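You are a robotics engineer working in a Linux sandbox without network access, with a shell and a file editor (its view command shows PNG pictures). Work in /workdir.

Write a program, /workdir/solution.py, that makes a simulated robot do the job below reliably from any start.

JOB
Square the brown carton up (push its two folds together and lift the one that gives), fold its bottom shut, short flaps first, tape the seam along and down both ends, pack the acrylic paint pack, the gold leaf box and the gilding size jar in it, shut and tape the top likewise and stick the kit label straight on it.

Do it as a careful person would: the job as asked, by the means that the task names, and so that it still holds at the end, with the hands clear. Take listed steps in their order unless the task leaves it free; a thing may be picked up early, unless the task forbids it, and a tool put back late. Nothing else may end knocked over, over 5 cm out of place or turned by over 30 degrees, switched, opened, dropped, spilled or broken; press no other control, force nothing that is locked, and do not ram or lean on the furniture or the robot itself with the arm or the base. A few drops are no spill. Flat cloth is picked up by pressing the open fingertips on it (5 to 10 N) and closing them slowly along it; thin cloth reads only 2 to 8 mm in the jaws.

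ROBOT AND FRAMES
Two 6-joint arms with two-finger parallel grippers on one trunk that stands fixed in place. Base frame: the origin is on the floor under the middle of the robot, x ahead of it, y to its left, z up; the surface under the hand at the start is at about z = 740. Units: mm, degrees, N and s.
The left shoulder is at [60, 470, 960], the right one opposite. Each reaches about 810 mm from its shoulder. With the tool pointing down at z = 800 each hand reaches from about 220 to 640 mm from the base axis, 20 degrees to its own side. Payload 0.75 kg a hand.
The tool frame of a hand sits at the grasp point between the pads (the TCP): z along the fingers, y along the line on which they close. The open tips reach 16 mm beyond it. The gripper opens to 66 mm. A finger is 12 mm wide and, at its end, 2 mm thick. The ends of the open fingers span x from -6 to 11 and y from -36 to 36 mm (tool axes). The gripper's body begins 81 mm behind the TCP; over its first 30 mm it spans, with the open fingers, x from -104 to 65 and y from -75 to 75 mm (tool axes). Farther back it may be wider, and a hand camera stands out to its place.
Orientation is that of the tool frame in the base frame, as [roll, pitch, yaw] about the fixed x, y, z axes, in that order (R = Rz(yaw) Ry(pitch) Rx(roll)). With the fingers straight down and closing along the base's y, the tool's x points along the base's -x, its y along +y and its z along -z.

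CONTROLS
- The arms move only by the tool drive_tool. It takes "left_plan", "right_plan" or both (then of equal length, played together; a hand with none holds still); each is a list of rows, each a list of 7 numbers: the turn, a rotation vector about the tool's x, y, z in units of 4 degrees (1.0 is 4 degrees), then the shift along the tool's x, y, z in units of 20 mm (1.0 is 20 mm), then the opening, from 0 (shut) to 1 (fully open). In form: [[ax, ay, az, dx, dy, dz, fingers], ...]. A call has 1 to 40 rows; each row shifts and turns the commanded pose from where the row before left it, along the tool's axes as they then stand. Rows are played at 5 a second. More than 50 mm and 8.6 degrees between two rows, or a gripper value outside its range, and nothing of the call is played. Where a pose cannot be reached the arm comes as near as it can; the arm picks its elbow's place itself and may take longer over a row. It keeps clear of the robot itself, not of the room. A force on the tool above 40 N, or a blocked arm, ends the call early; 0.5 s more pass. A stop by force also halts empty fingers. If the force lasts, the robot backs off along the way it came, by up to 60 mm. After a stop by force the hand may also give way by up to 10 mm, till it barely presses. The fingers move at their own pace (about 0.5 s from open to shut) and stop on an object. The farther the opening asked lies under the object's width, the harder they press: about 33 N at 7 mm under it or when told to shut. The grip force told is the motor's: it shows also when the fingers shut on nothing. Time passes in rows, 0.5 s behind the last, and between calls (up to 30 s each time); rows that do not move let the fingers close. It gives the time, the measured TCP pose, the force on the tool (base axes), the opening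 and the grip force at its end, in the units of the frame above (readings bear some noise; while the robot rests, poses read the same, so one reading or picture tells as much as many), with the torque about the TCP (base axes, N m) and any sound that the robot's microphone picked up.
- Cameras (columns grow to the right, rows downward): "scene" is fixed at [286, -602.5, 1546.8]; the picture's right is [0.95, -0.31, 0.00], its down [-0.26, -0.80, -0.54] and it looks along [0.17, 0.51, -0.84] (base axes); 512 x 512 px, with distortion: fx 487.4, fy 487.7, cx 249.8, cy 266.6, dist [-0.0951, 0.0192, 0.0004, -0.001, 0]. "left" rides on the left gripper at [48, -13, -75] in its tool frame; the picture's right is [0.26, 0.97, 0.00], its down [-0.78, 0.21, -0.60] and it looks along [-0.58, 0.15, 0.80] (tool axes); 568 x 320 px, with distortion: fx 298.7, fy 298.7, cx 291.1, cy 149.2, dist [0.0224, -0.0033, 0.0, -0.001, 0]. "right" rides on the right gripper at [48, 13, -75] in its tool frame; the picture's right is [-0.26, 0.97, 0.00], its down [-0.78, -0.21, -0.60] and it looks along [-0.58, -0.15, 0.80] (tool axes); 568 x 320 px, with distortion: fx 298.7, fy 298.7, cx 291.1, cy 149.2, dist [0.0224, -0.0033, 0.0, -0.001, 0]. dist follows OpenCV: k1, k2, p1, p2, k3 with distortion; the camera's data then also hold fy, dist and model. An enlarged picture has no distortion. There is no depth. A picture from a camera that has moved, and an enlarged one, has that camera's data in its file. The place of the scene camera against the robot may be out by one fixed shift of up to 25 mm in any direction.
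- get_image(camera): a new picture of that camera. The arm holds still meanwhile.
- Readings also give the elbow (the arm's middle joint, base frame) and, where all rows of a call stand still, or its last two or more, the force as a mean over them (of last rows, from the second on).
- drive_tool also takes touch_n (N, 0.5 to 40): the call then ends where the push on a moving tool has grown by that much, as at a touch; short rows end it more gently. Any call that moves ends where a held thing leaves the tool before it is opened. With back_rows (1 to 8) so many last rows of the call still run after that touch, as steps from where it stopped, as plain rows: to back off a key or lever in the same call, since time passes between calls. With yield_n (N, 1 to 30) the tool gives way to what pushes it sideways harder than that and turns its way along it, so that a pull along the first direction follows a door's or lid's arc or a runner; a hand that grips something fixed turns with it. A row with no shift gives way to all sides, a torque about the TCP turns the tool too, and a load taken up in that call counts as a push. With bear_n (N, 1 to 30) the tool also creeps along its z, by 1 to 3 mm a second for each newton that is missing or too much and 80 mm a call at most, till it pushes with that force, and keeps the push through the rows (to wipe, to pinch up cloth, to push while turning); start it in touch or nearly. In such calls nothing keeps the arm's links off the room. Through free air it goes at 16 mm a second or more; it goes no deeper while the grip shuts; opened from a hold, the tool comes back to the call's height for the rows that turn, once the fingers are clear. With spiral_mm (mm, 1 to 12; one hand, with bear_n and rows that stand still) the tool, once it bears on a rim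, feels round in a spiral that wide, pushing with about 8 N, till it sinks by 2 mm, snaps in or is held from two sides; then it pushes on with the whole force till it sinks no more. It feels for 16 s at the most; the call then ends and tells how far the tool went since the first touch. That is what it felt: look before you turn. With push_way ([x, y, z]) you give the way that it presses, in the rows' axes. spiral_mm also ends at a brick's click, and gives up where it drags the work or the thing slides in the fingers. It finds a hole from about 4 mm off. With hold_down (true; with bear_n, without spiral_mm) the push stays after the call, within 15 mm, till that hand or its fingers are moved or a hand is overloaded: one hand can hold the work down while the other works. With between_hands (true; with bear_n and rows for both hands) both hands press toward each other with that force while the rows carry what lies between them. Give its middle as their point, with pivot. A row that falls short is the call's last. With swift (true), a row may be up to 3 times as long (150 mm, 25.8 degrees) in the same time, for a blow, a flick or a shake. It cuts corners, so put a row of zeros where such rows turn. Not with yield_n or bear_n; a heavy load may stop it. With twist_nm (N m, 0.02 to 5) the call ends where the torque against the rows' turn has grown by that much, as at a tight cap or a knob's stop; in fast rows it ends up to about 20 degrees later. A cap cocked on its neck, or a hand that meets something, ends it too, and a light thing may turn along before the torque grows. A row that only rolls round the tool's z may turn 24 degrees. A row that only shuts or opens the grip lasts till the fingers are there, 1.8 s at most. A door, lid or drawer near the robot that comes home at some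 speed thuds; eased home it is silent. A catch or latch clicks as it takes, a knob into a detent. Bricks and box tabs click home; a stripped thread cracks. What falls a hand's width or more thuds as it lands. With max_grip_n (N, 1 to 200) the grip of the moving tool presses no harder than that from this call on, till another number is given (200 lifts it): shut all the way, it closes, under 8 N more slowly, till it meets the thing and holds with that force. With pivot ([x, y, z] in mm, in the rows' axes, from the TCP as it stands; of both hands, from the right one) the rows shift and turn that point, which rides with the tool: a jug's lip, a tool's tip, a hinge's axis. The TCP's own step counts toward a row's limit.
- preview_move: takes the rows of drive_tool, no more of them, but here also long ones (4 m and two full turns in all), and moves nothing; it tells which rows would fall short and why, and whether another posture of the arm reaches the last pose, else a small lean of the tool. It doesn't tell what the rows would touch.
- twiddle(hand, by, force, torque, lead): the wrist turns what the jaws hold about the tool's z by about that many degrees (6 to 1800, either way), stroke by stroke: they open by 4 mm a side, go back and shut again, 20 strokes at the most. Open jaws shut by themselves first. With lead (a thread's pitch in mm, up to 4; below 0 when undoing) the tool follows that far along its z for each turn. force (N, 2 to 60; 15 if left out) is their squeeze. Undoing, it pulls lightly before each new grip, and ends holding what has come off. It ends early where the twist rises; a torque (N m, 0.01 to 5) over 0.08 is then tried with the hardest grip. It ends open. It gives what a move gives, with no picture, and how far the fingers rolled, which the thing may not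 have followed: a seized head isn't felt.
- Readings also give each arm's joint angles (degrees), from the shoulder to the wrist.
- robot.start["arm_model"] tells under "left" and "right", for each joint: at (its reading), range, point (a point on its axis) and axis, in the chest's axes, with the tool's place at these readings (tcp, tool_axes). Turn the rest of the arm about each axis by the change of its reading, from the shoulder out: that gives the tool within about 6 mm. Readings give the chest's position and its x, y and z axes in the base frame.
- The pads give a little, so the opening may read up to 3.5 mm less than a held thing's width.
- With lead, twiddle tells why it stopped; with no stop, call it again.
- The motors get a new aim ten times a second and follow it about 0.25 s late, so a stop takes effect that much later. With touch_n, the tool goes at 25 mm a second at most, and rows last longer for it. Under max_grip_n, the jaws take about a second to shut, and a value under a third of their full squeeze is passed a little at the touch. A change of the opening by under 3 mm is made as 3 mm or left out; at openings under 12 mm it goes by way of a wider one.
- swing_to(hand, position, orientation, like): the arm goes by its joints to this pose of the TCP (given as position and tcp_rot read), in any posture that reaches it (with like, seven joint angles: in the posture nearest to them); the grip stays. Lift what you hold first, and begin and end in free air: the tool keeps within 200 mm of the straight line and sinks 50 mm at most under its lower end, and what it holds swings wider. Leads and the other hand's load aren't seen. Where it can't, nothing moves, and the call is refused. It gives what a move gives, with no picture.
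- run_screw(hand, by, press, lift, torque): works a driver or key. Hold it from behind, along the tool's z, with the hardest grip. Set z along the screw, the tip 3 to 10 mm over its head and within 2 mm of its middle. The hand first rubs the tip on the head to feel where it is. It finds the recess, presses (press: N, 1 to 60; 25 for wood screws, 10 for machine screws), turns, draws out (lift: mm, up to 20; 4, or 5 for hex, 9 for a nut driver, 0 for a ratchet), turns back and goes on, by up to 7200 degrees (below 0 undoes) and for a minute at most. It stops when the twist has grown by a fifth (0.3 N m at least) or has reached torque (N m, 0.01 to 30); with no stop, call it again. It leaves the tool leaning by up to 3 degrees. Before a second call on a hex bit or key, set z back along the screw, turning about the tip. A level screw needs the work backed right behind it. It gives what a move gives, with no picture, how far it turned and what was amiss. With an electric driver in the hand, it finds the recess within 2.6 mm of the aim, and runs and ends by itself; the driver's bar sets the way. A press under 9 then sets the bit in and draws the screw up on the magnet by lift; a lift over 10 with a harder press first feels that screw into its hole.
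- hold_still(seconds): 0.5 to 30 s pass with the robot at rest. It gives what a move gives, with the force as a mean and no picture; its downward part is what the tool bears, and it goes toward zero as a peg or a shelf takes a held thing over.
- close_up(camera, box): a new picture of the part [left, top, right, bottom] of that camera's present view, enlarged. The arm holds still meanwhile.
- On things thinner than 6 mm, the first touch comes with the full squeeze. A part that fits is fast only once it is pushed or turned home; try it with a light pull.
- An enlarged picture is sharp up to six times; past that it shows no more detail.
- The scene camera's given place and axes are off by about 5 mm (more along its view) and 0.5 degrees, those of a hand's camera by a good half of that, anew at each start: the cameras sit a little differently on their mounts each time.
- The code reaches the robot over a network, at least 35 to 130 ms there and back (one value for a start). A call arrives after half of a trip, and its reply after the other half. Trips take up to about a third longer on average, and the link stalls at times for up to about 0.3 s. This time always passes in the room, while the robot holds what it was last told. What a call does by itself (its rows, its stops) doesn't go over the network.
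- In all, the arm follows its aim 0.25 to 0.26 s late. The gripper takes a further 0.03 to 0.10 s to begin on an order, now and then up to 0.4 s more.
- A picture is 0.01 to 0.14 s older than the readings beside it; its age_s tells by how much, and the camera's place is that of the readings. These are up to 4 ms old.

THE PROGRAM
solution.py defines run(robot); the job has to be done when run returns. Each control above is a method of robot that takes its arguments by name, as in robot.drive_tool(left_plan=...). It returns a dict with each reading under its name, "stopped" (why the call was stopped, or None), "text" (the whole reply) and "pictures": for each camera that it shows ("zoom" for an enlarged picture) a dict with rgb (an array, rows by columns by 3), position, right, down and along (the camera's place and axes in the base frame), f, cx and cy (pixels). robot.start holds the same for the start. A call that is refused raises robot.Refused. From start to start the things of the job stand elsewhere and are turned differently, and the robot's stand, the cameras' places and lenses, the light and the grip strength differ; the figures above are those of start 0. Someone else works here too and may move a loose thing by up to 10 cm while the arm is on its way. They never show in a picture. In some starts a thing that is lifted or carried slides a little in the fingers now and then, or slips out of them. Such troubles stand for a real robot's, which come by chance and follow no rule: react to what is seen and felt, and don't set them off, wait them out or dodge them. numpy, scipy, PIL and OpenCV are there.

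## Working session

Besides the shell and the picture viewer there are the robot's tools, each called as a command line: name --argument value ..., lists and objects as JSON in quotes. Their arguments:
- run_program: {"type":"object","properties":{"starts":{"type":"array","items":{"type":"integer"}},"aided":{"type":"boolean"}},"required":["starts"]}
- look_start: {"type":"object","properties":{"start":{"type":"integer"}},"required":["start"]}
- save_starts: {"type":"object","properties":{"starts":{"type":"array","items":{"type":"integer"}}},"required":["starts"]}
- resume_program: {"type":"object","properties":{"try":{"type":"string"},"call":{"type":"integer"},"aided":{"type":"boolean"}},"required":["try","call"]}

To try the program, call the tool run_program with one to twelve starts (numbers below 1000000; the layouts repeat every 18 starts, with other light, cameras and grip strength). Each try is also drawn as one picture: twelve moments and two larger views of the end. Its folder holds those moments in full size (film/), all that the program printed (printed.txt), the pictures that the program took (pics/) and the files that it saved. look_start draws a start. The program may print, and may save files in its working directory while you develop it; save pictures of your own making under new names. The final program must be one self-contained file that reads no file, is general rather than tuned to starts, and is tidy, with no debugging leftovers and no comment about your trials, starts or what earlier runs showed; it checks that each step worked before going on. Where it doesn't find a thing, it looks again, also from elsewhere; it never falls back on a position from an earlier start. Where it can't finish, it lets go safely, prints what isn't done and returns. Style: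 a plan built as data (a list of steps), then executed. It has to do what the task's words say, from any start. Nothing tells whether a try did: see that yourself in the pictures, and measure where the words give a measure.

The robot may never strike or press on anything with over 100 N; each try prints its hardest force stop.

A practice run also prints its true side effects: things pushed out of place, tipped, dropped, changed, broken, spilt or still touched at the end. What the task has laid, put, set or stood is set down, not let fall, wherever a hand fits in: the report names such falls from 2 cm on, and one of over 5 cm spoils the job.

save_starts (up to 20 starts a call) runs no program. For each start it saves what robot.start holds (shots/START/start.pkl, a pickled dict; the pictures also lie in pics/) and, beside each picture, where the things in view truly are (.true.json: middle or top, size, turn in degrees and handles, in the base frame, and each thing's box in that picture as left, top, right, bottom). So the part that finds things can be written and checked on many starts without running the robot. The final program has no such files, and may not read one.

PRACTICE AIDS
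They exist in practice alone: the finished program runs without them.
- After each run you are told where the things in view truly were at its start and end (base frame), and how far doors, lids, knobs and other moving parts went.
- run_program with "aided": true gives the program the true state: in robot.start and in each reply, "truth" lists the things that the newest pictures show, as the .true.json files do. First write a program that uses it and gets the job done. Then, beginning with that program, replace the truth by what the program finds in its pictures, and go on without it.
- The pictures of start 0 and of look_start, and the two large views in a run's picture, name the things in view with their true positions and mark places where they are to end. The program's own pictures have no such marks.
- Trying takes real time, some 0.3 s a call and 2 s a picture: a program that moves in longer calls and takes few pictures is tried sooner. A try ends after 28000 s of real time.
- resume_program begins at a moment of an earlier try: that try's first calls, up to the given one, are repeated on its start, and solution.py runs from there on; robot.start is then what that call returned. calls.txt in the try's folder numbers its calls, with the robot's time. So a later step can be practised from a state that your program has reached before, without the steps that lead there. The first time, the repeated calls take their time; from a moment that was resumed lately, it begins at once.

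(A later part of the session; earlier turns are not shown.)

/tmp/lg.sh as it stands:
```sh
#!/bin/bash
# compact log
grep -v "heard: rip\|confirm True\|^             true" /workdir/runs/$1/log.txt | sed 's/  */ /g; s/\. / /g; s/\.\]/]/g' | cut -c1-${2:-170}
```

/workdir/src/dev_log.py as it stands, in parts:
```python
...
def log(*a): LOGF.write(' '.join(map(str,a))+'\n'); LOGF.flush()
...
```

```bash
cd /workdir; /tmp/lg.sh 088_start55 200 | tail -50
```

```text
 77 move l [307 -81 753] e[-3.3 -0.9 -0.9] r0.7 F[ 4 -10 -3] w0.0 | r [ 393 -351 756] e[ 2.9 -1.1 2.4] r0.6 F[3 3 0] w0.0
 82 find None [142/146 d0.6 n1 p3] ly [ 410.6 -234.6 746.1] x [ 1 -100 0] z [-100 -1 0] sh 2 fl [0 0]
== 2 square the carton up (call 85, t 228, real 385)
 swing right [ -5.2 13.7 127.4 54.9 11.9 -159.8] [ -14.3 21.3 122.3 -131.6 -51.6 -31.1]
 101 down l [412 -49 742] e[ 3.5 1.3 -0.4] r0.5 F[-7 10 4] w0.0 | r [ 410 -421 745] e[-2.1 -2.1 -1.8] r0.8 F[ 1 -2 3] w0.0
 106 squeeze l [406 -57 745] e[-2.7 -3.3 3.4] r0.8 F[-8 32 9] w0.0 | r [ 410 -413 745] e[-2.7 2.1 -1.8] r1.0 F[ -1 -18 -3] w0.0
 107 lift l [403 -61 749] e[-5.7 -7.5 7.5] r1.2 F[ 5 -9 1] w0.0 | r [ 409 -270 894] e[-2.1 2.5 -0 ] r0.4 F[-5 -3 -2] w0.0
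 108 hold r [ 409 -272 891] e[-1.7 1.2 -3 ] r0.7 F[-7 -2 -2] w0.0
 110 bend r [ 411 -172 853] e[ 1.3 -4.7 -3 ] r1.0 F[-7 -4 2] w0.0
 112 find None [117/168 d1.4 n14 p3] ly [ 396.1 -253.1 818.5] x [ -5.5 -99.8 0 ] z [-99.8 5.5 0 ] sh 89 fl [1 0]
== 3 stand it bottom up (call 115, t 286, real 430)
 130 take l [ 354 -151 846] e[-19.8 -10.3 3.8] r2.0 F[-4 8 4] w48.0 | r [ 359 -353 841] e[-3.2 8.9 -1.7] r1.3 F[ 3 -2 -4] w46.9
 131 move l [353 -40 896] e[4 1.4 1.8] r0.7 F[-2 5 4] w48.0 | r [ 466 -201 893] e[-13.7 20 -1.9] r2.8 F[2 0 3] w46.9
 133 find raised [503/832 d1.0 n113 p15] up [ 395 -145 866.5] az 126.0 tilt 0 sh 89 fl [-0 0 0 1] [0 0 0 0]
!! Setback at 'stand it bottom up': cannot find the carton
 true ly [ 414.1 -186.8 746.2] x [ -7 -99.8 -0.2] z [-99.8 7 -0 ] sh 2 fl [0 0]
 170 away r [ 561 -386 1057] e[ 0.3 -1.3 0.8] r0.3 F[-16 -2 -8] w65.0
 171 away l [ 396 119 1033] e[1.2 0.6 6.3] r1.2 F[-1 -1 -5] w66.0
 171 find raised [83/84 d5.7 n101 p15] up [ 395 -145 866.5] az 126.0 tilt 0 sh 89 fl [-0 0 0 1] [0 0 0 0]
!! Setback at 'stand it bottom up': cannot find the carton
 true ly [ 414.1 -186.8 746.2] x [ -7 -99.8 -0.2] z [-99.8 7 -0 ] sh 2 fl [0 0]
 207 away r [ 560 -386 1055] e[-0.8 -1.7 -1.5] r0.2 F[-16 -2 -8] w65.0
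 208 away l [ 394 114 1037] e[1.1 2.4 7.2] r1.2 F[-1 0 -4] w66.0
 208 find raised [433/731 d1.1 n114 p15] up [ 395 -145 866.5] az 126.0 tilt 0 sh 89 fl [-0 0 0 1] [0 0 0 0]
!! Setback at 'stand it bottom up': cannot find the carton
 true ly [ 414.1 -186.6 746.2] x [ -7.1 -99.7 -0.1] z [-99.7 7.1 -0.1] sh 2 fl [0 0]
 244 away r [ 561 -387 1057] e[-0.2 -2.5 1.3] r0.2 F[-16 -2 -8] w65.0
 245 away l [ 504 41 1127] e[-0.3 2 9.7] r1.4 F[-4 8 -6] w66.0
 245 find raised [144/156 d15.0 n101 p15] up [ 395 -145 866.5] az 126.0 tilt 0 sh 89 fl [-0 0 0 1] [0 0 0 0]
!! Setback at 'stand it bottom up': cannot find the carton
 true ly [ 414 -186.6 746.3] x [ -7.1 -99.7 -0.1] z [-99.7 7.1 0 ] sh 2 fl [0 0]
 281 away r [ 559 -387 1057] e[-1.4 -2.4 0.4] r0.4 F[-16 -2 -8] w65.0
 282 away l [ 534 151 1067] e[ 1 -0.9 9.1] r1.2 F[-12 12 -7] w66.0
!! Not done: stand it bottom up
!! Not done: fold the short bottom flaps
!! Not done: fold the long bottom flaps
!! Not done: tape the bottom
!! Not done: lay it on its side
!! Not done: stand it top up
!! Not done: spread the long flaps
!! Not done: spread the short flaps
!! Not done: pack the acrylic paint pack
!! Not done: pack the gold leaf box
!! Not done: pack the gilding size jar
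!! Not done: draw it over for taping
!! Not done: fold the short top flaps
!! Not done: fold the long top flaps
!! Not done: tape the top
!! Not done: stick the label on
end 282 {'left': 24.6, 'right': 22.9} real 2476
```

```bash
cd /workdir/src; cat s4_2eyes.py
```

```text
# ---------------------------------------------------------------------------- looking

TABLE_LOW, TABLE_HIGH = vec(220, -720), vec(900, 480)       # where things may lie
LOOKOUTS = (((400, 80), (420, 280), (460, -470), (600, -200)),
            ((540, 180), (320, 200), (350, -600), (400, -250)),
            ((420, -60), (540, 380), (560, -580), (620, -20)))
LOOKS = np.array([aim(toward, dip, roll) for toward in range(0, 360, 30)
                  for dip in (42, 56, 70, 84) for roll in range(0, 360, 45)])
RESTS = [vec(inward, lean, elbow, 0, 75, 0) for inward in (10, -25, -60, -85)
         for lean, elbow in ((-35, 125), (-15, 95), (-50, 150))]
JOINT_ERROR, HAND_CAMERA_ERROR, SCENE_CAMERA_ERROR = (
    vec(1, 1, 1, 2.5, 2.5, 2.5), vec(2, 2, 3, .3, .3, .3), vec(14, 14, 14, .5, .5, .5))


def extent(thing):
    """The middle of the thing, and how far it reaches from there."""
    corners = np.vstack([box.dots(1e3) for box in thing.boxes()])
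    middle = (corners.min(0) + corners.max(0)) / 2
    return middle, np.linalg.norm(corners - middle, axis=1).max()


def offset_between(first, second):
    """How far apart two estimates of a thing are, at the most."""
    corners = np.vstack([box.dots(1e3) for box in first.boxes()])
    return np.linalg.norm(place(second.pose @ invert(first.pose), corners) - corners, axis=1).max()


class Sighting(NamedTuple):
    thing: object
    fit: Fit

    def tell(self, thing):
        """If the sighting is sure, let the thing be as it was seen."""
        if self.fit.sure:
            vars(thing).update(vars(self.thing))
        return self.fit.sure


def best_sighting(sightings):
    return max(sightings, key=lambda sighting: sighting.fit.score, default=None)


class Eyes:
    """Finds the things with the cameras, moving the arms to see or to let see."""

    def __init__(self, rig, scene):
        self.rig, self.scene = rig, scene
        shots = rig.robot.start["pictures"]
        self.fixed = Camera("scene", None, shots["scene"])
        self.hands = {arm: Camera(arm.name, arm, shots[arm.name]) for arm in rig.arms}
        self.wide = Picture(self.fixed, shots["scene"], self.body())

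    def body(self):
        return np.vstack([arm.body() for arm in self.rig.arms])

    def snap(self, camera):
        shot = self.rig.call("get_image", camera=camera.name)["pictures"][camera.name]
        return Picture(camera, shot, self.body())

    def zoom(self, point, radius):
        """The fixed camera's picture of what lies round the point."""
        local = place(invert(self.wide.pose), point)
        limit = len(self.wide.shown)
        half = np.clip(self.wide.lens[0, 0] * radius / local[2], limit / 10, limit / 2)
        spot = self.wide.pixels(local).clip(half, limit - half)
        reply = self.rig.call("close_up", camera="scene", box=np.r_[spot - half, spot + half].round().tolist())
        return Picture(self.fixed, reply["pictures"]["zoom"], self.body())

    def glance(self, point, radius):
        """Pictures from those cameras that see the point as the arms stand."""
        def sees(arm):
            local = place(invert(arm.pose @ self.hands[arm].mount), point)
            return local[2] < 550 and np.hypot(*local[:2]) < .7 * local[2] + radius

        return [self.zoom(point, radius + 100)] + [
            self.snap(camera) for arm, camera in self.hands.items() if sees(arm)]

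    def viewpoints(self, arm, point, distances):
        """Joint angles, clear of everything, with which the hand's camera looks at the point."""
        poses = np.vstack([shift(*point) @ LOOKS @ back(distance) for distance in distances])
        joints = arm.solve(poses @ invert(self.hands[arm].mount))[0]
        joints = joints[((joints > JOINT_LOW + 10) & (joints < JOINT_HIGH - 10)).all(1)
                        & (joints[:, 2] > 30) & (np.abs(joints[:, 3]) < 100) & (joints[:, 4] > 20)]
        return self.clear(arm, joints)

    def clear(self, arm, joints):
        balls = arm.balls(joints, 1.0)
        return joints[(self.scene.room().gaps(balls, strict=True) > 35)
                      & (ball_gaps(balls, self.rig.other(arm).body()) > 50)]

    def take_place(self, arm, choices, point, radius):
        """Go to the nearest of the joint angles that leave the fixed camera its view."""
        eye = origin(self.wide.pose)
        rays = point + radius * np.vstack([NOWHERE, np.eye(3), -np.eye(3)[:2]]) - eye
        balls = arm.balls(choices, 1.0)
        aside = np.linalg.norm(np.cross(balls[..., None, :3] - eye, unit(rays)), axis=-1)
        blocked = (aside < balls[..., 3:] + 10).any(1).mean(1)
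        costs = sweep(choices - arm.joints) + 1200 * blocked
        for joints in choices[np.argsort(costs)[:4]]:
            with suppress(NoWay):
                return self.rig.travel(arm, joints, self.scene.room(), 1.0)
        raise NoWay(f"the {arm.name} arm cannot get to a place to look from")

    def rest(self, arm, point, radius=150):
        self.take_place(arm, self.clear(arm, np.array(RESTS)), point, radius)

    def face(self, arm, point, radius):
        """A picture of what lies round the point from that hand; none if it cannot get there."""
        choices = self.viewpoints(arm, point, np.maximum(vec(1.7, 2.2, 2.7) * radius, 250))
        if not len(choices):
            self.rest(arm, point, radius)
            return []
        self.take_place(arm, choices, point, radius)
        return [self.snap(self.hands[arm])]

    def inspect(self, arm, point, outward):
        """Close pictures of the point from several places, all as nearly `outward` of it as can be."""
        choices = self.viewpoints(arm, point, (220, 270, 330))
        eyes = origin(arm.hand(choices) @ self.hands[arm].mount)
        ranked = choices[np.argsort(-unit(eyes - point) @ outward)]
        for group in np.array_split(ranked[:30], 3):
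            with suppress(NoWay):
                self.take_place(arm, group, point, 0)
                yield self.snap(self.hands[arm])

    def watchers(self, y):
        """The free arms that can look at that part of the table."""
        return [arm for arm in self.rig.arms if arm.is_free and arm.side * y > -300]

    def views(self, point, radius):
        pictures = [picture for arm in self.watchers(point[1]) for picture in self.face(arm, point, radius)]
        return pictures + [self.zoom(point, radius + 100)]

    def surroundings(self, thing):
        return [self.scene.table] + ROBOT_BOXES + self.scene.boxes(thing)

    def refine(self, thing, pictures):
        result = fit(pictures, lambda values: thing.varied(values).boxes(), thing.spread,
                     (16, 9, 5, 3), self.surroundings(thing))
        return Sighting(thing.varied(result.values), result)

    def locate(self, thing, pictures, low=TABLE_LOW, high=TABLE_HIGH):
        """Matches for the thing between two corners on the table."""
        others = self.scene.boxes(thing)
        motions = search(pictures, thing.boxes(), self.surroundings(thing), low, high,
                         thing.turns, thing.grain)
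        sightings = [self.refine(thing.at(motion @ thing.pose), pictures) for motion in motions]
        return [sighting for sighting in sightings
                if gaps(as_balls(origin(sighting.thing.boxes()[0].pose)[None]), others) > 14]

    def sight(self, thing, pictures):
        """The best match for the thing; if it is poor as believed, also near by or in other shapes."""
        best = self.refine(thing, pictures)
        if best.fit.share < .8:
            spot = origin(thing.boxes()[0].pose)[:2]
            best = best_sighting([best] + self.locate(thing, pictures, spot - 140, spot + 140))
        while best.fit.share < .88:
            shapes, best = best.thing.rivals(), self.refine(best.thing, pictures)
            rival = best_sighting(self.refine(shape, pictures) for shape in shapes)
            if rival is None or rival.fit.score < best.fit.score + 20:
                break
            best = rival
        return best

    def find(self, thing):
        """Bring what is believed about the thing up to date."""
        middle, radius = extent(thing)
        for look in (self.glance, self.views):
            if self.sight(thing, look(middle, radius)).tell(thing):
                return
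        self.discover([thing])

    def confirm(self, thing, tolerance, leniency):
        """Whether the thing is where it is believed to be, by what shows as the arms stand."""
        sighting = self.refine(thing, self.glance(*extent(thing)))
        near = offset_between(thing, sighting.thing) < tolerance + leniency + sighting.fit.doubt
        sighting.tell(thing)
        return sighting.fit.shown < 12 or (near and sighting.fit.share > SURE - .09 * leniency)

    def discover(self, things, pictures=()):
        """Search the whole table for the things, from ever more places."""
        missing, pictures = list(things), list(pictures)
        for spots in LOOKOUTS:
            for x, y in spots:
                arm = self.rig.left if y > -100 else self.rig.right
                if arm.is_free:
                    pictures += self.face(arm, vec(x, y, TABLE), 160)
            pictures.append(self.snap(self.fixed))
            for thing in list(missing):
                best = best_sighting(sighting for posture in thing.postures()
                                     for sighting in self.locate(posture, pictures))
                if best and self.sight(best.thing, pictures).tell(thing):
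                    missing = [other for other in missing if other is not thing]
            if not missing:
                return pictures
        raise Trouble("cannot find the " + " and the ".join(thing.name for thing in missing))

    def measure_table(self, pictures):
        xs, ys = np.arange(150, 900, 5.0), np.arange(-900, 650, 5.0)
        grid = np.stack(np.meshgrid(xs, ys, [TABLE], indexing="ij"), -1)[:, :, 0]
        shows = np.any([picture.shares("table", grid) > .6 for picture in pictures], 0)
        self.scene.near_edge = xs[shows.sum(1) > 40].min()
        self.scene.left_edge = ys[shows.sum(0) > 20].max()

    def calibration_views(self, arm, point, count=10):
        """Pictures of what lies at the point from postures that differ much."""
        self.rest(self.rig.other(arm), point)
        choices, chosen = self.viewpoints(arm, point, (300, 350, 400, 470)), [arm.joints]
        for _ in range(min(count, len(choices))):
            apart = np.linalg.norm((choices[:, None] - chosen) * vec(2, 2, 1.5, 1, 1, .6), axis=-1)
            chosen.append(choices[apart.min(1).argmax()])
        chosen, pictures = chosen[1:], []
        while chosen:
            joints = chosen.pop(np.argmin(sweep(np.array(chosen) - arm.joints)))
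            with suppress(NoWay):
                self.rig.travel(arm, joints, self.scene.room(), 1.0)
                pictures.append(self.snap(self.hands[arm]))
        return pictures

    def calibrate(self, carton, pictures):
        """Find the errors of joints and cameras with which all pictures show one flat carton."""
        def sketch(values):
            rows = values[12:].reshape(5, 6).copy()
            self.fixed.error = rows[0]
            for i, (arm, camera) in enumerate(self.hands.items()):
                arm.offsets, camera.error = rows[1 + i], rows[3 + i]
            return carton.varied(values[:12]).boxes()

        spread = np.r_[2 * carton.spread, SCENE_CAMERA_ERROR, JOINT_ERROR, JOINT_ERROR,
                       HAND_CAMERA_ERROR, HAND_CAMERA_ERROR]
        result = fit(pictures, sketch, spread, (55, 40, 25, 14, 8, 5, 3, 3), self.surroundings(carton))
        sketch(result.values)
        for arm in self.rig.arms:
            arm.start_afresh()
        return Sighting(carton.varied(result.values[:12]), result)

    def spot_flat_carton(self):
        """Roughly where the flat carton lies; the cameras need not agree yet."""
        guess = Carton.lying(shift(z=TABLE), FLAT)
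        for x, y in ((430, -130), (450, -280), (450, 20)):
            pictures = self.views(vec(x, y, TABLE), 190)
            best = best_sighting(s for picture in pictures for s in self.locate(guess, [picture]))
            if best and best.fit.sure:
                return best.thing
        raise Trouble("cannot find the flat carton")

    def survey(self):
        """Calibrate arms and cameras on the flat carton, then find everything else."""
        scene, arms = self.scene, self.rig.arms
        for arm in arms:
            self.rig.swing(arm, arm.joints)
        carton = self.spot_flat_carton()
        middle = origin(carton.pose)
        pictures = [picture for arm in arms for picture in self.calibration_views(arm, middle)]
        self.rest(self.rig.right, middle)
        pictures.append(self.zoom(middle, 230))
        sighting = self.calibrate(carton, pictures)
        require(sighting.fit.share > .8, "the pictures of the flat carton do not agree")
        scene.carton = sighting.thing
        paint, box, jar = scene.items
        things = [scene.feeder, scene.gun, scene.leaflet, paint, jar, box]
        self.measure_table(pictures + self.discover(things, pictures[::3]))
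        scene.unseen = []
```

```bash
cd /workdir; for s in 54 56 57 58 60; do echo "#### $s"; awk '/^== 2/{p=1} /^== 3/{p=0} p' runs/088_start$s/log.txt | grep -v "heard: rip\|confirm True\|swing\| away " | sed 's/  */ /g; s/\. / /g; s/\.\]/]/g' | cut -c1-165 | head -${N:-24}; done
```

```text
#### 54
== 2 square the carton up (call 133, t 316, real 408)
 true ly [ 376.6 -195.5 746.2] x [ 0.2 -100 -0.1] z [-100 -0.2 -0 ] sh 2 fl [0 0]
 true ly [ 376.5 -195.5 746.2] x [ 0.2 -100 -0.1] z [-100 -0.2 0 ] sh 2 fl [0 0]
 149 down l [379 -11 746] e[2.2 0.6 3.7] r0.5 F[-5 8 4] w0.0 | r [ 382 -381 749] e[ 5.4 -1.6 2 ] r1.1 F[0 0 3] w0.0
 STOP stopped in row 8 (left hand): the force on the tool passed its limit at 40 N (the readings are from after the stop); the commanded pose is now the measured one
 154 squeeze l [375 -13 743] e[0 0 0] r0.0 F[1 1 3] w0.0 | r [ 374 -376 745] e[0 0 0] r0.0 F[-2 0 1] w0.0
!! Setback at 'square the carton up': a move was stopped: stopped in row 8 (left hand): the force on the tool passed its limit at 40 N (the readings are from after t
 true ly [ 376.5 -194 746.3] x [ -0.8 -100 -0 ] z [-100 0.8 0.1] sh 2 fl [0 0]
 157 find None [216/222 d0.7 n1 p3] ly [ 375 -197.2 746.1] x [ 1.5 -100 0 ] z [-100 -1.5 0 ] sh 2 fl [0 0]
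 true ly [ 375.3 -197.6 746.3] x [ 1.5 -100 -0.1] z [-100 -1.5 0 ] sh 2 fl [0 0]
 160 find None [216/222 d0.7 n1 p3] ly [ 375 -197.1 746.1] x [ 1.5 -100 0 ] z [-100 -1.5 0 ] sh 2 fl [0 0]
 true ly [ 375.3 -197.6 746.2] x [ 1.5 -100 -0.1] z [-100 -1.5 -0 ] sh 2 fl [0 0]
== 2 square the carton up (call 163, t 355, real 440)
 true ly [ 375.4 -197.6 746.2] x [ 1.5 -100 -0.1] z [-100 -1.5 -0 ] sh 2 fl [0 0]
 true ly [ 375.3 -197.6 746.3] x [ 1.5 -100 -0 ] z [-100 -1.5 0.1] sh 2 fl [0 0]
 177 down l [376 -12 745] e[3.6 1.3 2.5] r0.9 F[-5 7 4] w0.0 | r [ 380 -382 745] e[ 1.8 -1.2 0.4] r0.3 F[ 1 -1 4] w0.0
 182 squeeze l [374 -14 742] e[ 1.6 2.1 -0.2] r0.5 F[-3 28 13] w0.0 | r [ 372 -376 744] e[-5.5 2.2 -0.2] r1.3 F[ 0 -28 -1] w0.0
 183 lift l [375 -15 742] e[2.2 1.1 0.5] r0.7 F[1 2 6] w0.0 | r [ 373 -237 894] e[-2.7 -1.2 -0.9] r0.4 F[-7 -5 0] w0.0
 184 hold r [ 372 -235 890] e[-3.5 0.7 -4.4] r0.6 F[-4 -2 2] w0.0
 186 bend r [ 371 -133 852] e[-2.9 -3.3 -3.7] r0.9 F[-5 -5 2] w0.0
 188 find raised [18/19 d15.0 n126 p15] ly [ 374 -122.4 818.5] x [ 1.4 -100 0 ] z [-100 -1.4 0 ] sh 90 fl [0 0]
 true ly [371.5 -79.7 771 ] x [ 6.7 -99.8 -0.2] z [-99.8 -6.7 -0.1] sh 21 fl [1 1]
!! Setback at 'square the carton up': cannot find the carton
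 true ly [372.2 -79.2 771 ] x [ 6.5 -99.8 -0.1] z [-99.8 -6.5 -0.1] sh 21 fl [1 1]
#### 56
== 2 square the carton up (call 177, t 469, real 729)
 true ly [ 335.3 -193.1 746.2] x [ -0.3 -100 -0.1] z [-100 0.3 -0 ] sh 2 fl [0 0]
 true ly [ 335.3 -193.1 746.2] x [ -0.3 -100 -0.1] z [-100 0.3 -0 ] sh 2 fl [0 0]
 191 down l [336 -9 744] e[ 1.4 -0.2 1.7] r0.4 F[-4 6 4] w0.0 | r [ 331 -379 745] e[-3.5 -1.7 -1.7] r0.9 F[-4 0 4] w0.0
 196 squeeze l [337 -11 742] e[ 1.9 1.1 -0 ] r0.3 F[ 2 20 8] w0.0 | r [ 330 -373 744] e[-4.7 0.8 -2.2] r1.4 F[ -3 -21 3] w0.0
 STOP stopped in row 25 (right hand): the arm was blocked; the commanded pose is now the measured one
 197 lift l [352 4 741] e[0 0 0] r0.0 F[-2 3 1] w0.0 | r [ 375 -326 890] e[0 0 0] r0.0 F[-3 0 0] w0.0
!! Setback at 'square the carton up': a move was stopped: stopped in row 25 (right hand): the arm was blocked; the commanded pose is now the measured one
 true ly [ 359.7 -157.3 819.3] x [ 6.9 -91.2 40.5] z [-99.7 -7.8 -0.5] sh 2 fl [0 0]
 200 find None [346/360 d0.5 n15 p3] ly [ 369 -183.2 746.1] x [ 6.8 -99.8 0 ] z [-99.8 -6.8 0 ] sh 2 fl [0 0]
 true ly [ 369.4 -183.8 746.3] x [ 6.8 -99.8 -0.1] z [-99.8 -6.8 0 ] sh 2 fl [0 1]
 209 find None [348/368 d0.5 n1 p3] ly [ 369 -183.3 746.1] x [ 6.7 -99.8 0 ] z [-99.8 -6.7 0 ] sh 2 fl [0 0]
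 true ly [ 369.4 -183.7 746.3] x [ 6.8 -99.8 -0.1] z [-99.8 -6.8 0 ] sh 2 fl [0 1]
== 2 square the carton up (call 212, t 530, real 804)
 true ly [ 369.3 -183.8 746.3] x [ 6.8 -99.8 -0.1] z [-99.8 -6.8 -0.1] sh 2 fl [0 1]
 true ly [ 369.4 -183.8 746.3] x [ 6.8 -99.8 -0.1] z [-99.8 -6.8 -0.1] sh 2 fl [0 1]
 227 down l [355 1 744] e[-1.3 0.3 1.7] r0.6 F[-4 6 4] w0.0 | r [ 382 -369 746] e[ 0.3 -2.1 1 ] r0.5 F[-2 -1 3] w0.0
 232 squeeze l [357 -1 743] e[0.6 1.4 0.9] r0.6 F[-3 22 11] w0.0 | r [ 380 -363 748] e[-1.3 0.8 3.1] r0.9 F[ 6 -22 0] w0.0
 233 lift l [357 -1 741] e[ 0.1 2.2 -0.8] r0.3 F[-2 3 4] w0.0 | r [ 376 -226 896] e[ 4.8 -4.3 1.9] r1.1 F[-7 -6 2] w0.0
 234 hold r [ 376 -224 896] e[ 4.4 -2.6 1.9] r1.0 F[-5 -4 8] w0.0
 236 bend r [ 373 -123 855] e[ 8.2 -7.1 -1.3] r1.2 F[-6 -6 3] w0.0
 238 find None [87/100 d1.0 n9 p3] ly [ 364 -101.9 818.3] x [ 7.2 -99.7 0 ] z [-99.7 -7.2 0 ] sh 86 fl [1 0]
 true ly [ 364.6 -101.9 818.5] x [ 7.2 -99.7 -0.3] z [-99.7 -7.2 -0 ] sh 86 fl [0 1]
#### 57
== 2 square the carton up (call 172, t 415, real 536)
 true ly [ 377.1 -212.2 746.2] x [ -1.4 -100 -0.1] z [-100 1.4 -0 ] sh 2 fl [0 0]
 true ly [ 377 -212.2 746.2] x [ -1.4 -100 -0.1] z [-100 1.4 -0 ] sh 2 fl [0 0]
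 187 down l [385 -24 744] e[5.8 3.1 2.2] r0.5 F[-5 8 4] w0.0 | r [ 374 -396 745] e[ 0.5 -1.2 -1.6] r0.8 F[ 2 -1 4] w0.0
 192 squeeze l [379 -29 743] e[-0.4 1.7 0.7] r0.5 F[-1 24 9] w0.0 | r [ 371 -391 744] e[-3.3 0.9 -2.2] r0.8 F[ 0 -23 0] w0.0
 193 lift l [378 -29 742] e[-1.2 1.9 -0.3] r0.6 F[0 1 4] w0.0 | r [ 381 -252 895] e[ 5.3 -2.5 0.4] r1.0 F[-6 -5 -1] w0.0
 194 hold r [ 380 -251 891] e[ 4.3 -1.2 -3.8] r0.7 F[-2 -2 2] w0.0
 196 bend r [ 384 -148 852] e[ 6.1 -3.8 -4.1] r1.2 F[-6 -5 2] w0.0
 198 find raised [26/40 d15.0 n127 p15] ly [ 377.9 -136.5 818.5] x [ -1.6 -100 0 ] z [-100 1.6 0 ] sh 90 fl [0 0]
 true ly [ 381.3 -115 770.2] x [ 42.6 -90.5 0.1] z [-90.5 -42.6 -0.1] sh 21 fl [1 1]
!! Setback at 'square the carton up': cannot find the carton
 true ly [ 378 -119.2 770.3] x [ 42.5 -90.5 0.1] z [-90.5 -42.5 0 ] sh 21 fl [1 1]
 236 find raised [87/99 d14.9 n149 p15] ly [ 377.9 -136.5 818.5] x [ -1.6 -100 0 ] z [-100 1.6 0 ] sh 90 fl [0 0]
 true ly [ 381.3 -115 770.2] x [ 42.6 -90.5 0.1] z [-90.5 -42.6 -0.1] sh 21 fl [1 1]
!! Setback at 'lay the flat carton ready': cannot find the carton
 true ly [ 378 -119.2 770.3] x [ 42.5 -90.5 0.2] z [-90.5 -42.5 -0 ] sh 21 fl [1 1]
 273 find raised [65/98 d14.9 n118 p15] ly [ 377.9 -136.5 818.5] x [ -1.6 -100 0 ] z [-100 1.6 0 ] sh 90 fl [0 0]
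 true ly [ 381.3 -115 770.2] x [ 42.6 -90.5 0.1] z [-90.5 -42.6 -0.1] sh 21 fl [1 1]
!! Setback at 'lay the flat carton ready': cannot find the carton
 true ly [ 378 -119.1 770.2] x [ 42.5 -90.5 0 ] z [-90.5 -42.5 0.1] sh 21 fl [1 1]
 310 find raised [70/75 d5.8 n127 p15] ly [ 377.9 -136.5 818.5] x [ -1.6 -100 0 ] z [-100 1.6 0 ] sh 90 fl [0 0]
 true ly [ 381.3 -115 770.2] x [ 42.6 -90.5 0.1] z [-90.5 -42.6 -0.1] sh 21 fl [1 1]
!! Setback at 'lay the flat carton ready': cannot find the carton
 true ly [ 378 -119.2 770.3] x [ 42.5 -90.5 0.2] z [-90.5 -42.5 -0 ] sh 21 fl [1 1]
#### 58
== 2 square the carton up (call 142, t 329, real 439)
 true ly [ 376.1 -217.2 746.3] x [ -2.2 -100 -0.1] z [-100 2.2 0 ] sh 2 fl [0 0]
 true ly [ 376.1 -217.2 746.3] x [ -2.2 -100 -0.1] z [-100 2.2 0 ] sh 2 fl [0 0]
 158 down l [382 -32 742] e[ 1.4 0.6 -0.5] r0.2 F[-6 6 4] w0.0 | r [ 373 -403 746] e[ 0.6 -2.8 -0.3] r0.4 F[ 0 -1 2] w0.0
 163 squeeze l [379 -36 743] e[-1.2 0.2 0.8] r0.5 F[ 1 22 8] w0.0 | r [ 373 -398 746] e[ 0.6 -0.5 -0.1] r0.1 F[ 0 -24 0] w0.0
 164 lift l [378 -36 742] e[-1.9 0.1 -0.5] r0.2 F[2 0 1] w0.0 | r [ 374 -249 895] e[-0.8 5.9 0.2] r0.8 F[-5 -5 4] w0.0
 165 hold r [ 374 -246 895] e[-0.9 8.6 0.2] r1.1 F[-5 -4 10] w0.0
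 167 bend r [ 372 -151 845] e[ -6 -1.1 -10.6] r1.5 F[-5 -4 3] w0.0
 169 find raised [66/66 d15.0 n97 p15] ly [ 377.8 -142 818.5] x [ -2.1 -100 -0 ] z [-100 2.1 0 ] sh 90 fl [0 0]
 true ly [381.5 -28.2 800 ] x [ -7.9 -99.7 0.1] z [-99.7 7.9 -0 ] sh 49 fl [0 0]
!! Setback at 'square the carton up': cannot find the carton
 true ly [377.1 -32.1 800 ] x [ -9 -99.6 0.2] z [-99.6 9 0 ] sh 49 fl [0 0]
 208 find raised [66/66 d15.0 n79 p15] ly [ 377.8 -142 818.5] x [ -2.1 -100 -0 ] z [-100 2.1 0 ] sh 90 fl [0 0]
 true ly [381.5 -28.2 800 ] x [ -7.9 -99.7 0.1] z [-99.7 7.9 -0 ] sh 49 fl [0 0]
!! Setback at 'lay the flat carton ready': cannot find the carton
 true ly [377.1 -32.1 800 ] x [ -9 -99.6 0.2] z [-99.6 9 0 ] sh 49 fl [0 0]
 245 find raised [66/66 d15.0 n79 p15] ly [ 377.8 -142 818.5] x [ -2.1 -100 -0 ] z [-100 2.1 0 ] sh 90 fl [0 0]
 true ly [381.5 -28.2 800 ] x [ -7.9 -99.7 0.1] z [-99.7 7.9 -0 ] sh 49 fl [0 0]
!! Setback at 'lay the flat carton ready': cannot find the carton
 true ly [377.1 -32.1 800 ] x [ -9 -99.6 0.2] z [-99.6 9 0 ] sh 49 fl [0 0]
 282 find raised [66/66 d15.0 n79 p15] ly [ 377.8 -142 818.5] x [ -2.1 -100 -0 ] z [-100 2.1 0 ] sh 90 fl [0 0]
 true ly [381.5 -28.2 800 ] x [ -7.9 -99.7 0.1] z [-99.7 7.9 -0 ] sh 49 fl [0 0]
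!! Setback at 'lay the flat carton ready': cannot find the carton
 true ly [377.1 -32.1 800 ] x [ -9 -99.6 0.2] z [-99.6 9 0 ] sh 49 fl [0 0]
#### 60
== 2 square the carton up (call 88, t 265, real 358)
 true ly [ 395.8 -190.3 746.2] x [ 2.3 -100 -0.1] z [-100 -2.3 -0 ] sh 2 fl [0 0]
 true ly [ 395.7 -190.3 746.2] x [ 2.3 -100 -0.1] z [-100 -2.3 0 ] sh 2 fl [0 0]
 103 down l [393 -5 742] e[ 2.2 1.7 -0.1] r0.4 F[-6 7 4] w0.0 | r [ 398 -377 745] e[-2.9 -2.8 -1.4] r1.0 F[-3 -1 2] w0.0
 108 squeeze l [389 -10 742] e[-1.8 -0.9 -0 ] r0.5 F[-2 23 10] w0.0 | r [ 398 -371 746] e[-2.8 0.4 -0.2] r0.5 F[ 4 -20 0] w0.0
 109 lift l [388 -9 741] e[-2.7 -0 -1.3] r0.7 F[1 0 2] w0.0 | r [ 397 -229 894] e[ 0.8 -0.6 0 ] r0.3 F[-5 -6 3] w0.0
 110 hold r [ 398 -227 894] e[ 0.8 1.8 -0.1] r0.4 F[-3 -5 9] w0.0
 112 bend r [ 395 -131 846] e[ 0.8 -7.5 -9.6] r1.5 F[-5 -4 3] w0.0
 114 find raised [139/143 d1.7 n114 p15] ly [ 393.7 -114.8 818.5] x [ 2.6 -100 0 ] z [-100 -2.6 0 ] sh 90 fl [0 0]
 true ly [391.8 -9.4 799 ] x [ -0.4 -100 0.1] z [-100 0.4 -0.1] sh 48 fl [0 0]
!! Setback at 'square the carton up': cannot find the carton
 true ly [391.8 -13.5 799 ] x [ -1.1 -100 0.1] z [-100 1.1 -0.1] sh 48 fl [0 0]
 152 find None [203/208 d1.2 n63 p5] ly [391.6 -10.2 798.8] x [ -0.7 -100 0 ] z [-100 0.7 0 ] sh 47 fl [2 1]
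 true ly [391.8 -9.4 799 ] x [ -0.4 -100 0.1] z [-100 0.4 -0.1] sh 48 fl [0 0]
 168 find None [216/225 d1.2 n11 p3] ly [392.6 -9.8 798.7] x [ -0.6 -100 0 ] z [-100 0.6 0 ] sh 47 fl [1 1]
 true ly [391.8 -9.4 799 ] x [ -0.4 -100 0.1] z [-100 0.4 -0.1] sh 48 fl [0 0]
== 2 square the carton up (call 176, t 546, real 1177)
 189 lift l [428 323 833] e[ 0.2 0.8 -1.4] r0.6 F[ 0 1 -6] w51.3
 196 down l [369 462 756] e[4.1 0.3 1.5] r0.9 F[-1 0 1] w51.3
 198 find None [43/43 d1.1 n1 p2] acrylic paint pack [366.9 463.5] -0 err [0.1 0.5] -0.6
 211 lift l [456 169 844] e[-1.2 -0.2 -3.1] r0.4 F[ 0 0 -6] w46.7
 218 down l [492 461 770] e[ 1.9 -0.7 2.2] r0.3 F[2 1 2] w46.7
 220 find None [62/62 d1.0 n3 p2] gilding size jar [493.8 463.8] -0 err [-0 0] 0.0
 true ly [391.8 -9.4 799 ] x [ -0.4 -100 0.1] z [-100 0.4 -0.1] sh 48 fl [0 0]
```

```bash
cd /workdir; cat > /tmp/seg.sh <<'E'
#!/bin/bash
# seg.sh RUN from-call to-call : compact log between two call numbers
awk -v a=$2 -v b=$3 '{ if ($1 ~ /^[0-9]+$/) n=$1; else if ($1=="==") { match($0,/call [0-9]+/); n=substr($0,RSTART+5,RLENGTH-5)+0 } if (n>=a && n<=b) print }' /workdir/runs/$1/log.txt | grep -v "heard: rip\|confirm True\|swing\| away ${X:+\\|$X}" | awk '/^             true/{ if (last ~ /find|confirm/) print; last=""; next } {last=$0; print}' | sed 's/  */ /g; s/\. / /g; s/\.\]/]/g' | cut -c1-${W:-165}
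E
chmod +x /tmp/seg.sh; for s in 54 56 57 58 60; do echo "## $s"; grep -h "^==\|^!!\|^end" runs/088_start$s/log.txt | grep -v "Not done" | sed 's/^== \([0-9]*\) .*(call \([0-9]*\), t [0-9]*, real \([0-9]*\))/\1@\2/; s/!! Setback at [^:]*: /!/' | cut -c1-40 | tr '\n' ' '; echo; done
```

```text
## 54
0@0 1@64 2@133 !a move was stopped: stopped in row 8 (l 2@163 !cannot find the carton !cannot find the carton !cannot find the carton 2@310 3@368 4@394 5@414 6@457 7@516 8@542 9@598 10@618 !it has not worked 10@667 !it has not worked 10@698 !it has not worked 8@723 10@758 !it has not worked end 780 {'left': 27.5, 'right': 27.8} re 
## 56
0@0 1@73 !cannot find the gold leaf box 1@132 !it has not worked 1@156 2@177 !a move was stopped: stopped in row 25 ( 2@212 3@241 4@269 5@289 !it has not worked 5@342 6@380 7@441 8@492 9@521 10@541 11@560 12@583 13@610 14@650 15@673 16@692 !it has not worked 16@749 17@790 !the tape does not cover the seam and bo 17@870 18@944 end 990 {'left': 26.7, 'right': 26.9} re 
## 57
0@0 1@66 !cannot find the gold leaf box 1@130 2@172 !cannot find the carton !cannot find the carton !cannot find the carton !cannot find the carton end 347 {'left': 9.6, 'right': 25.1} rea 
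## 58
0@0 1@64 2@142 !cannot find the carton !cannot find the carton !cannot find the carton !cannot find the carton 2@329 3@387 4@415 5@440 6@478 7@543 8@569 9@598 10@619 11@643 12@776 13@804 14@829 15@855 16@875 17@915 !a move was stopped: stopped in row 5 (r 17@982 
## 60
0@0 1@66 2@88 !cannot find the carton 2@176 !it has not worked 2@270 3@305 4@333 5@353 !the jaws have missed a flap 3@388 5@449 6@497 !the tape does not cover the seam and bo 3@567 6@590 !a move was stopped: stopped in row 30 ( 6@665 7@725 8@750 !it has not worked 8@801 9@830 10@850 11@869 12@900 13@924 14@949 15@979 16@999 17@1036 !the tape does not cover the seam and bo 14@1110 !no room or reach to shut and tape the c 14@1115 !no room or reach to shut and tape the c 14@1120 !no room or reach to shut and tape the c 14@1131 !no room or reach to shut and tape the c end 1134 {'left': 32.8, 'right': 32.7} r 
```

```bash
cd /workdir; /tmp/seg.sh 088_start56 73 177; echo; /tmp/seg.sh 088_start57 66 135; tail -12 runs/088_start58/log.txt | cut -c1-200
```

```text
== 1 lay the flat carton ready (call 73, t 229, real 352)
 74 confirm False [57/59 d1.2 n1 p2] gold leaf box [321.5 91.5] -1 err [ 0.2 -1.5] -0.8
 76 find None [58/60 d1.1 n1 p2] gold leaf box [321.5 91.5] -1 err [ 0.2 -1.4] -0.7
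 88 lift l [322 90 836] e[ 0 -1.5 -2.3] r0.3 F[ 0 1 -4] w48.8
 93 down l [294 457 760] e[-0.9 -0.3 1.1] r0.5 F[ 1 -1 4] w48.8
 95 find raised [35/41 d1.4 n38 p15] gold leaf box [295 457] 0 err [ 1.1 -0.1] -0.7
!! Setback at 'lay the flat carton ready': cannot find the gold leaf box
 true ly [ 384.6 -161.5 746.2] x [ 28.6 -95.8 -0.1] z [-95.8 -28.6 0.1] sh 2 fl [0 0]
 130 find None [199/202 d0.5 n1 p2] ly [ 389.9 -164.2 746.1] x [ 28.2 -95.9 0 ] z [-95.9 -28.2 0 ] sh 2 fl [0 0]
 true ly [ 389.8 -163.8 746.2] x [ 28.1 -96 -0.1] z [-96 -28.1 -0.1] sh 2 fl [0 0]
== 1 lay the flat carton ready (call 132, t 357, real 505)
 144 take l [334 -52 757] e[-1.1 -2 2.9] r0.4 F[-3 8 10] w0.0 | r [ 403 -279 757] e[-0.2 1 3.2] r0.6 F[-8 -4 16] w0.0
 145 move l [335 -51 755] e[ 0.3 -1.3 1 ] r0.3 F[-4 6 6] w0.0 | r [ 341 -292 759] e[ 5.6 -2 4.6] r1.1 F[7 1 2] w0.0
 147 find None [148/157 d0.6 n1 p3] ly [ 359.2 -174.7 746.1] x [ -0.8 -100 0 ] z [-100 0.8 0 ] sh 2 fl [0 0]
 true ly [ 359.7 -174.6 746.2] x [ -1.1 -100 -0.1] z [-100 1.1 -0 ] sh 2 fl [0 0]
!! Setback at 'lay the flat carton ready': it has not worked
 true ly [ 354.6 -172.5 746.2] x [ -0.6 -100 -0.1] z [-100 0.6 -0 ] sh 2 fl [0 0]
 153 find None [129/168 d0.6 n14 p3] ly [ 359.3 -174.9 746.1] x [ -0.9 -100 0 ] z [-100 0.9 0 ] sh 2 fl [0 0]
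 true ly [ 359.7 -174.7 746.2] x [ -1.1 -100 -0.1] z [-100 1.1 -0 ] sh 2 fl [0 0]
== 1 lay the flat carton ready (call 156, t 412, real 611)
 171 take l [342 -52 760] e[ 1.6 -2 5.6] r0.7 F[-5 7 9] w0.0 | r [ 341 -290 756] e[ 2.7 -0.2 2 ] r0.8 F[-11 -7 21] w0.0
 172 move l [315 -70 754] e[-0.1 -0 0 ] r0.2 F[-6 9 7] w0.0 | r [ 323 -308 760] e[7.8 2.1 5.8] r1.6 F[5 3 1] w0.0
 174 find None [128/139 d0.7 n1 p3] ly [ 334.9 -193 746.1] x [ -0 -100 0] z [-100 0 0] sh 2 fl [0 0]
 true ly [ 335.3 -193.1 746.2] x [ -0.3 -100 -0.1] z [-100 0.3 -0 ] sh 2 fl [0 0]
== 2 square the carton up (call 177, t 469, real 729)

== 1 lay the flat carton ready (call 66, t 207, real 324)
 67 confirm False [60/61 d1.4 n1 p2] gold leaf box [362 93.7] -64 err [-2.8 2.6] -3.4
 69 find None [95/116 d1.0 n3 p3] gold leaf box [364.4 90.8] -62 err [-0.4 -0.3] -0.7
 87 lift l [364 91 835] e[-0.8 0.4 -3 ] r0.3 F[ 1 0 -6] w48.8
 91 down l [290 469 760] e[0 1.6 0.9] r0.6 F[ 1 -1 3] w48.8
 93 find raised [47/63 d1.6 n42 p15] gold leaf box [290 467] 0 err [-5 -3] -0.1
!! Setback at 'lay the flat carton ready': cannot find the gold leaf box
 true ly [ 403.6 -184.1 746.2] x [ 47.6 -88 -0.2] z [-88 -47.6 0.2] sh 2 fl [0 0]
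 128 find None [253/254 d0.5 n1 p2] ly [ 406.9 -179.6 746.1] x [ 48.2 -87.6 0 ] z [-87.6 -48.2 0 ] sh 2 fl [0 0]
 true ly [ 407 -179.9 746.2] x [ 47.7 -87.9 -0.1] z [-87.9 -47.7 -0 ] sh 2 fl [0 0]
== 1 lay the flat carton ready (call 130, t 344, real 463)
  File "solution.py", line 454, in best_of
    for option in options:
                  ^^^^^^^
  File "solution.py", line 1595, in <genexpr>
    return best_of(Track(arm, legs, room, **how) for legs in variants)
                                                             ^^^^^^^^
  File "solution.py", line 2239, in <genexpr>
    askew = (gun.pose @ handle @ rot_z(turn) @ invert(handle) for turn in (0, 6, -6, 12, -12))
             ~~~~~~~~~^~~~~~~~
ValueError: matmul: Input operand 0 does not have enough dimensions (has 0, gufunc core with signature (n?,k),(k,m?)->(n?,m?) requires 1)

       true up [ 354.  -158.8  792.2] az 123.5 tilt 0 sh 90 fl [90. 90. 90. 90.] [0. 0. 0. 0.]
```

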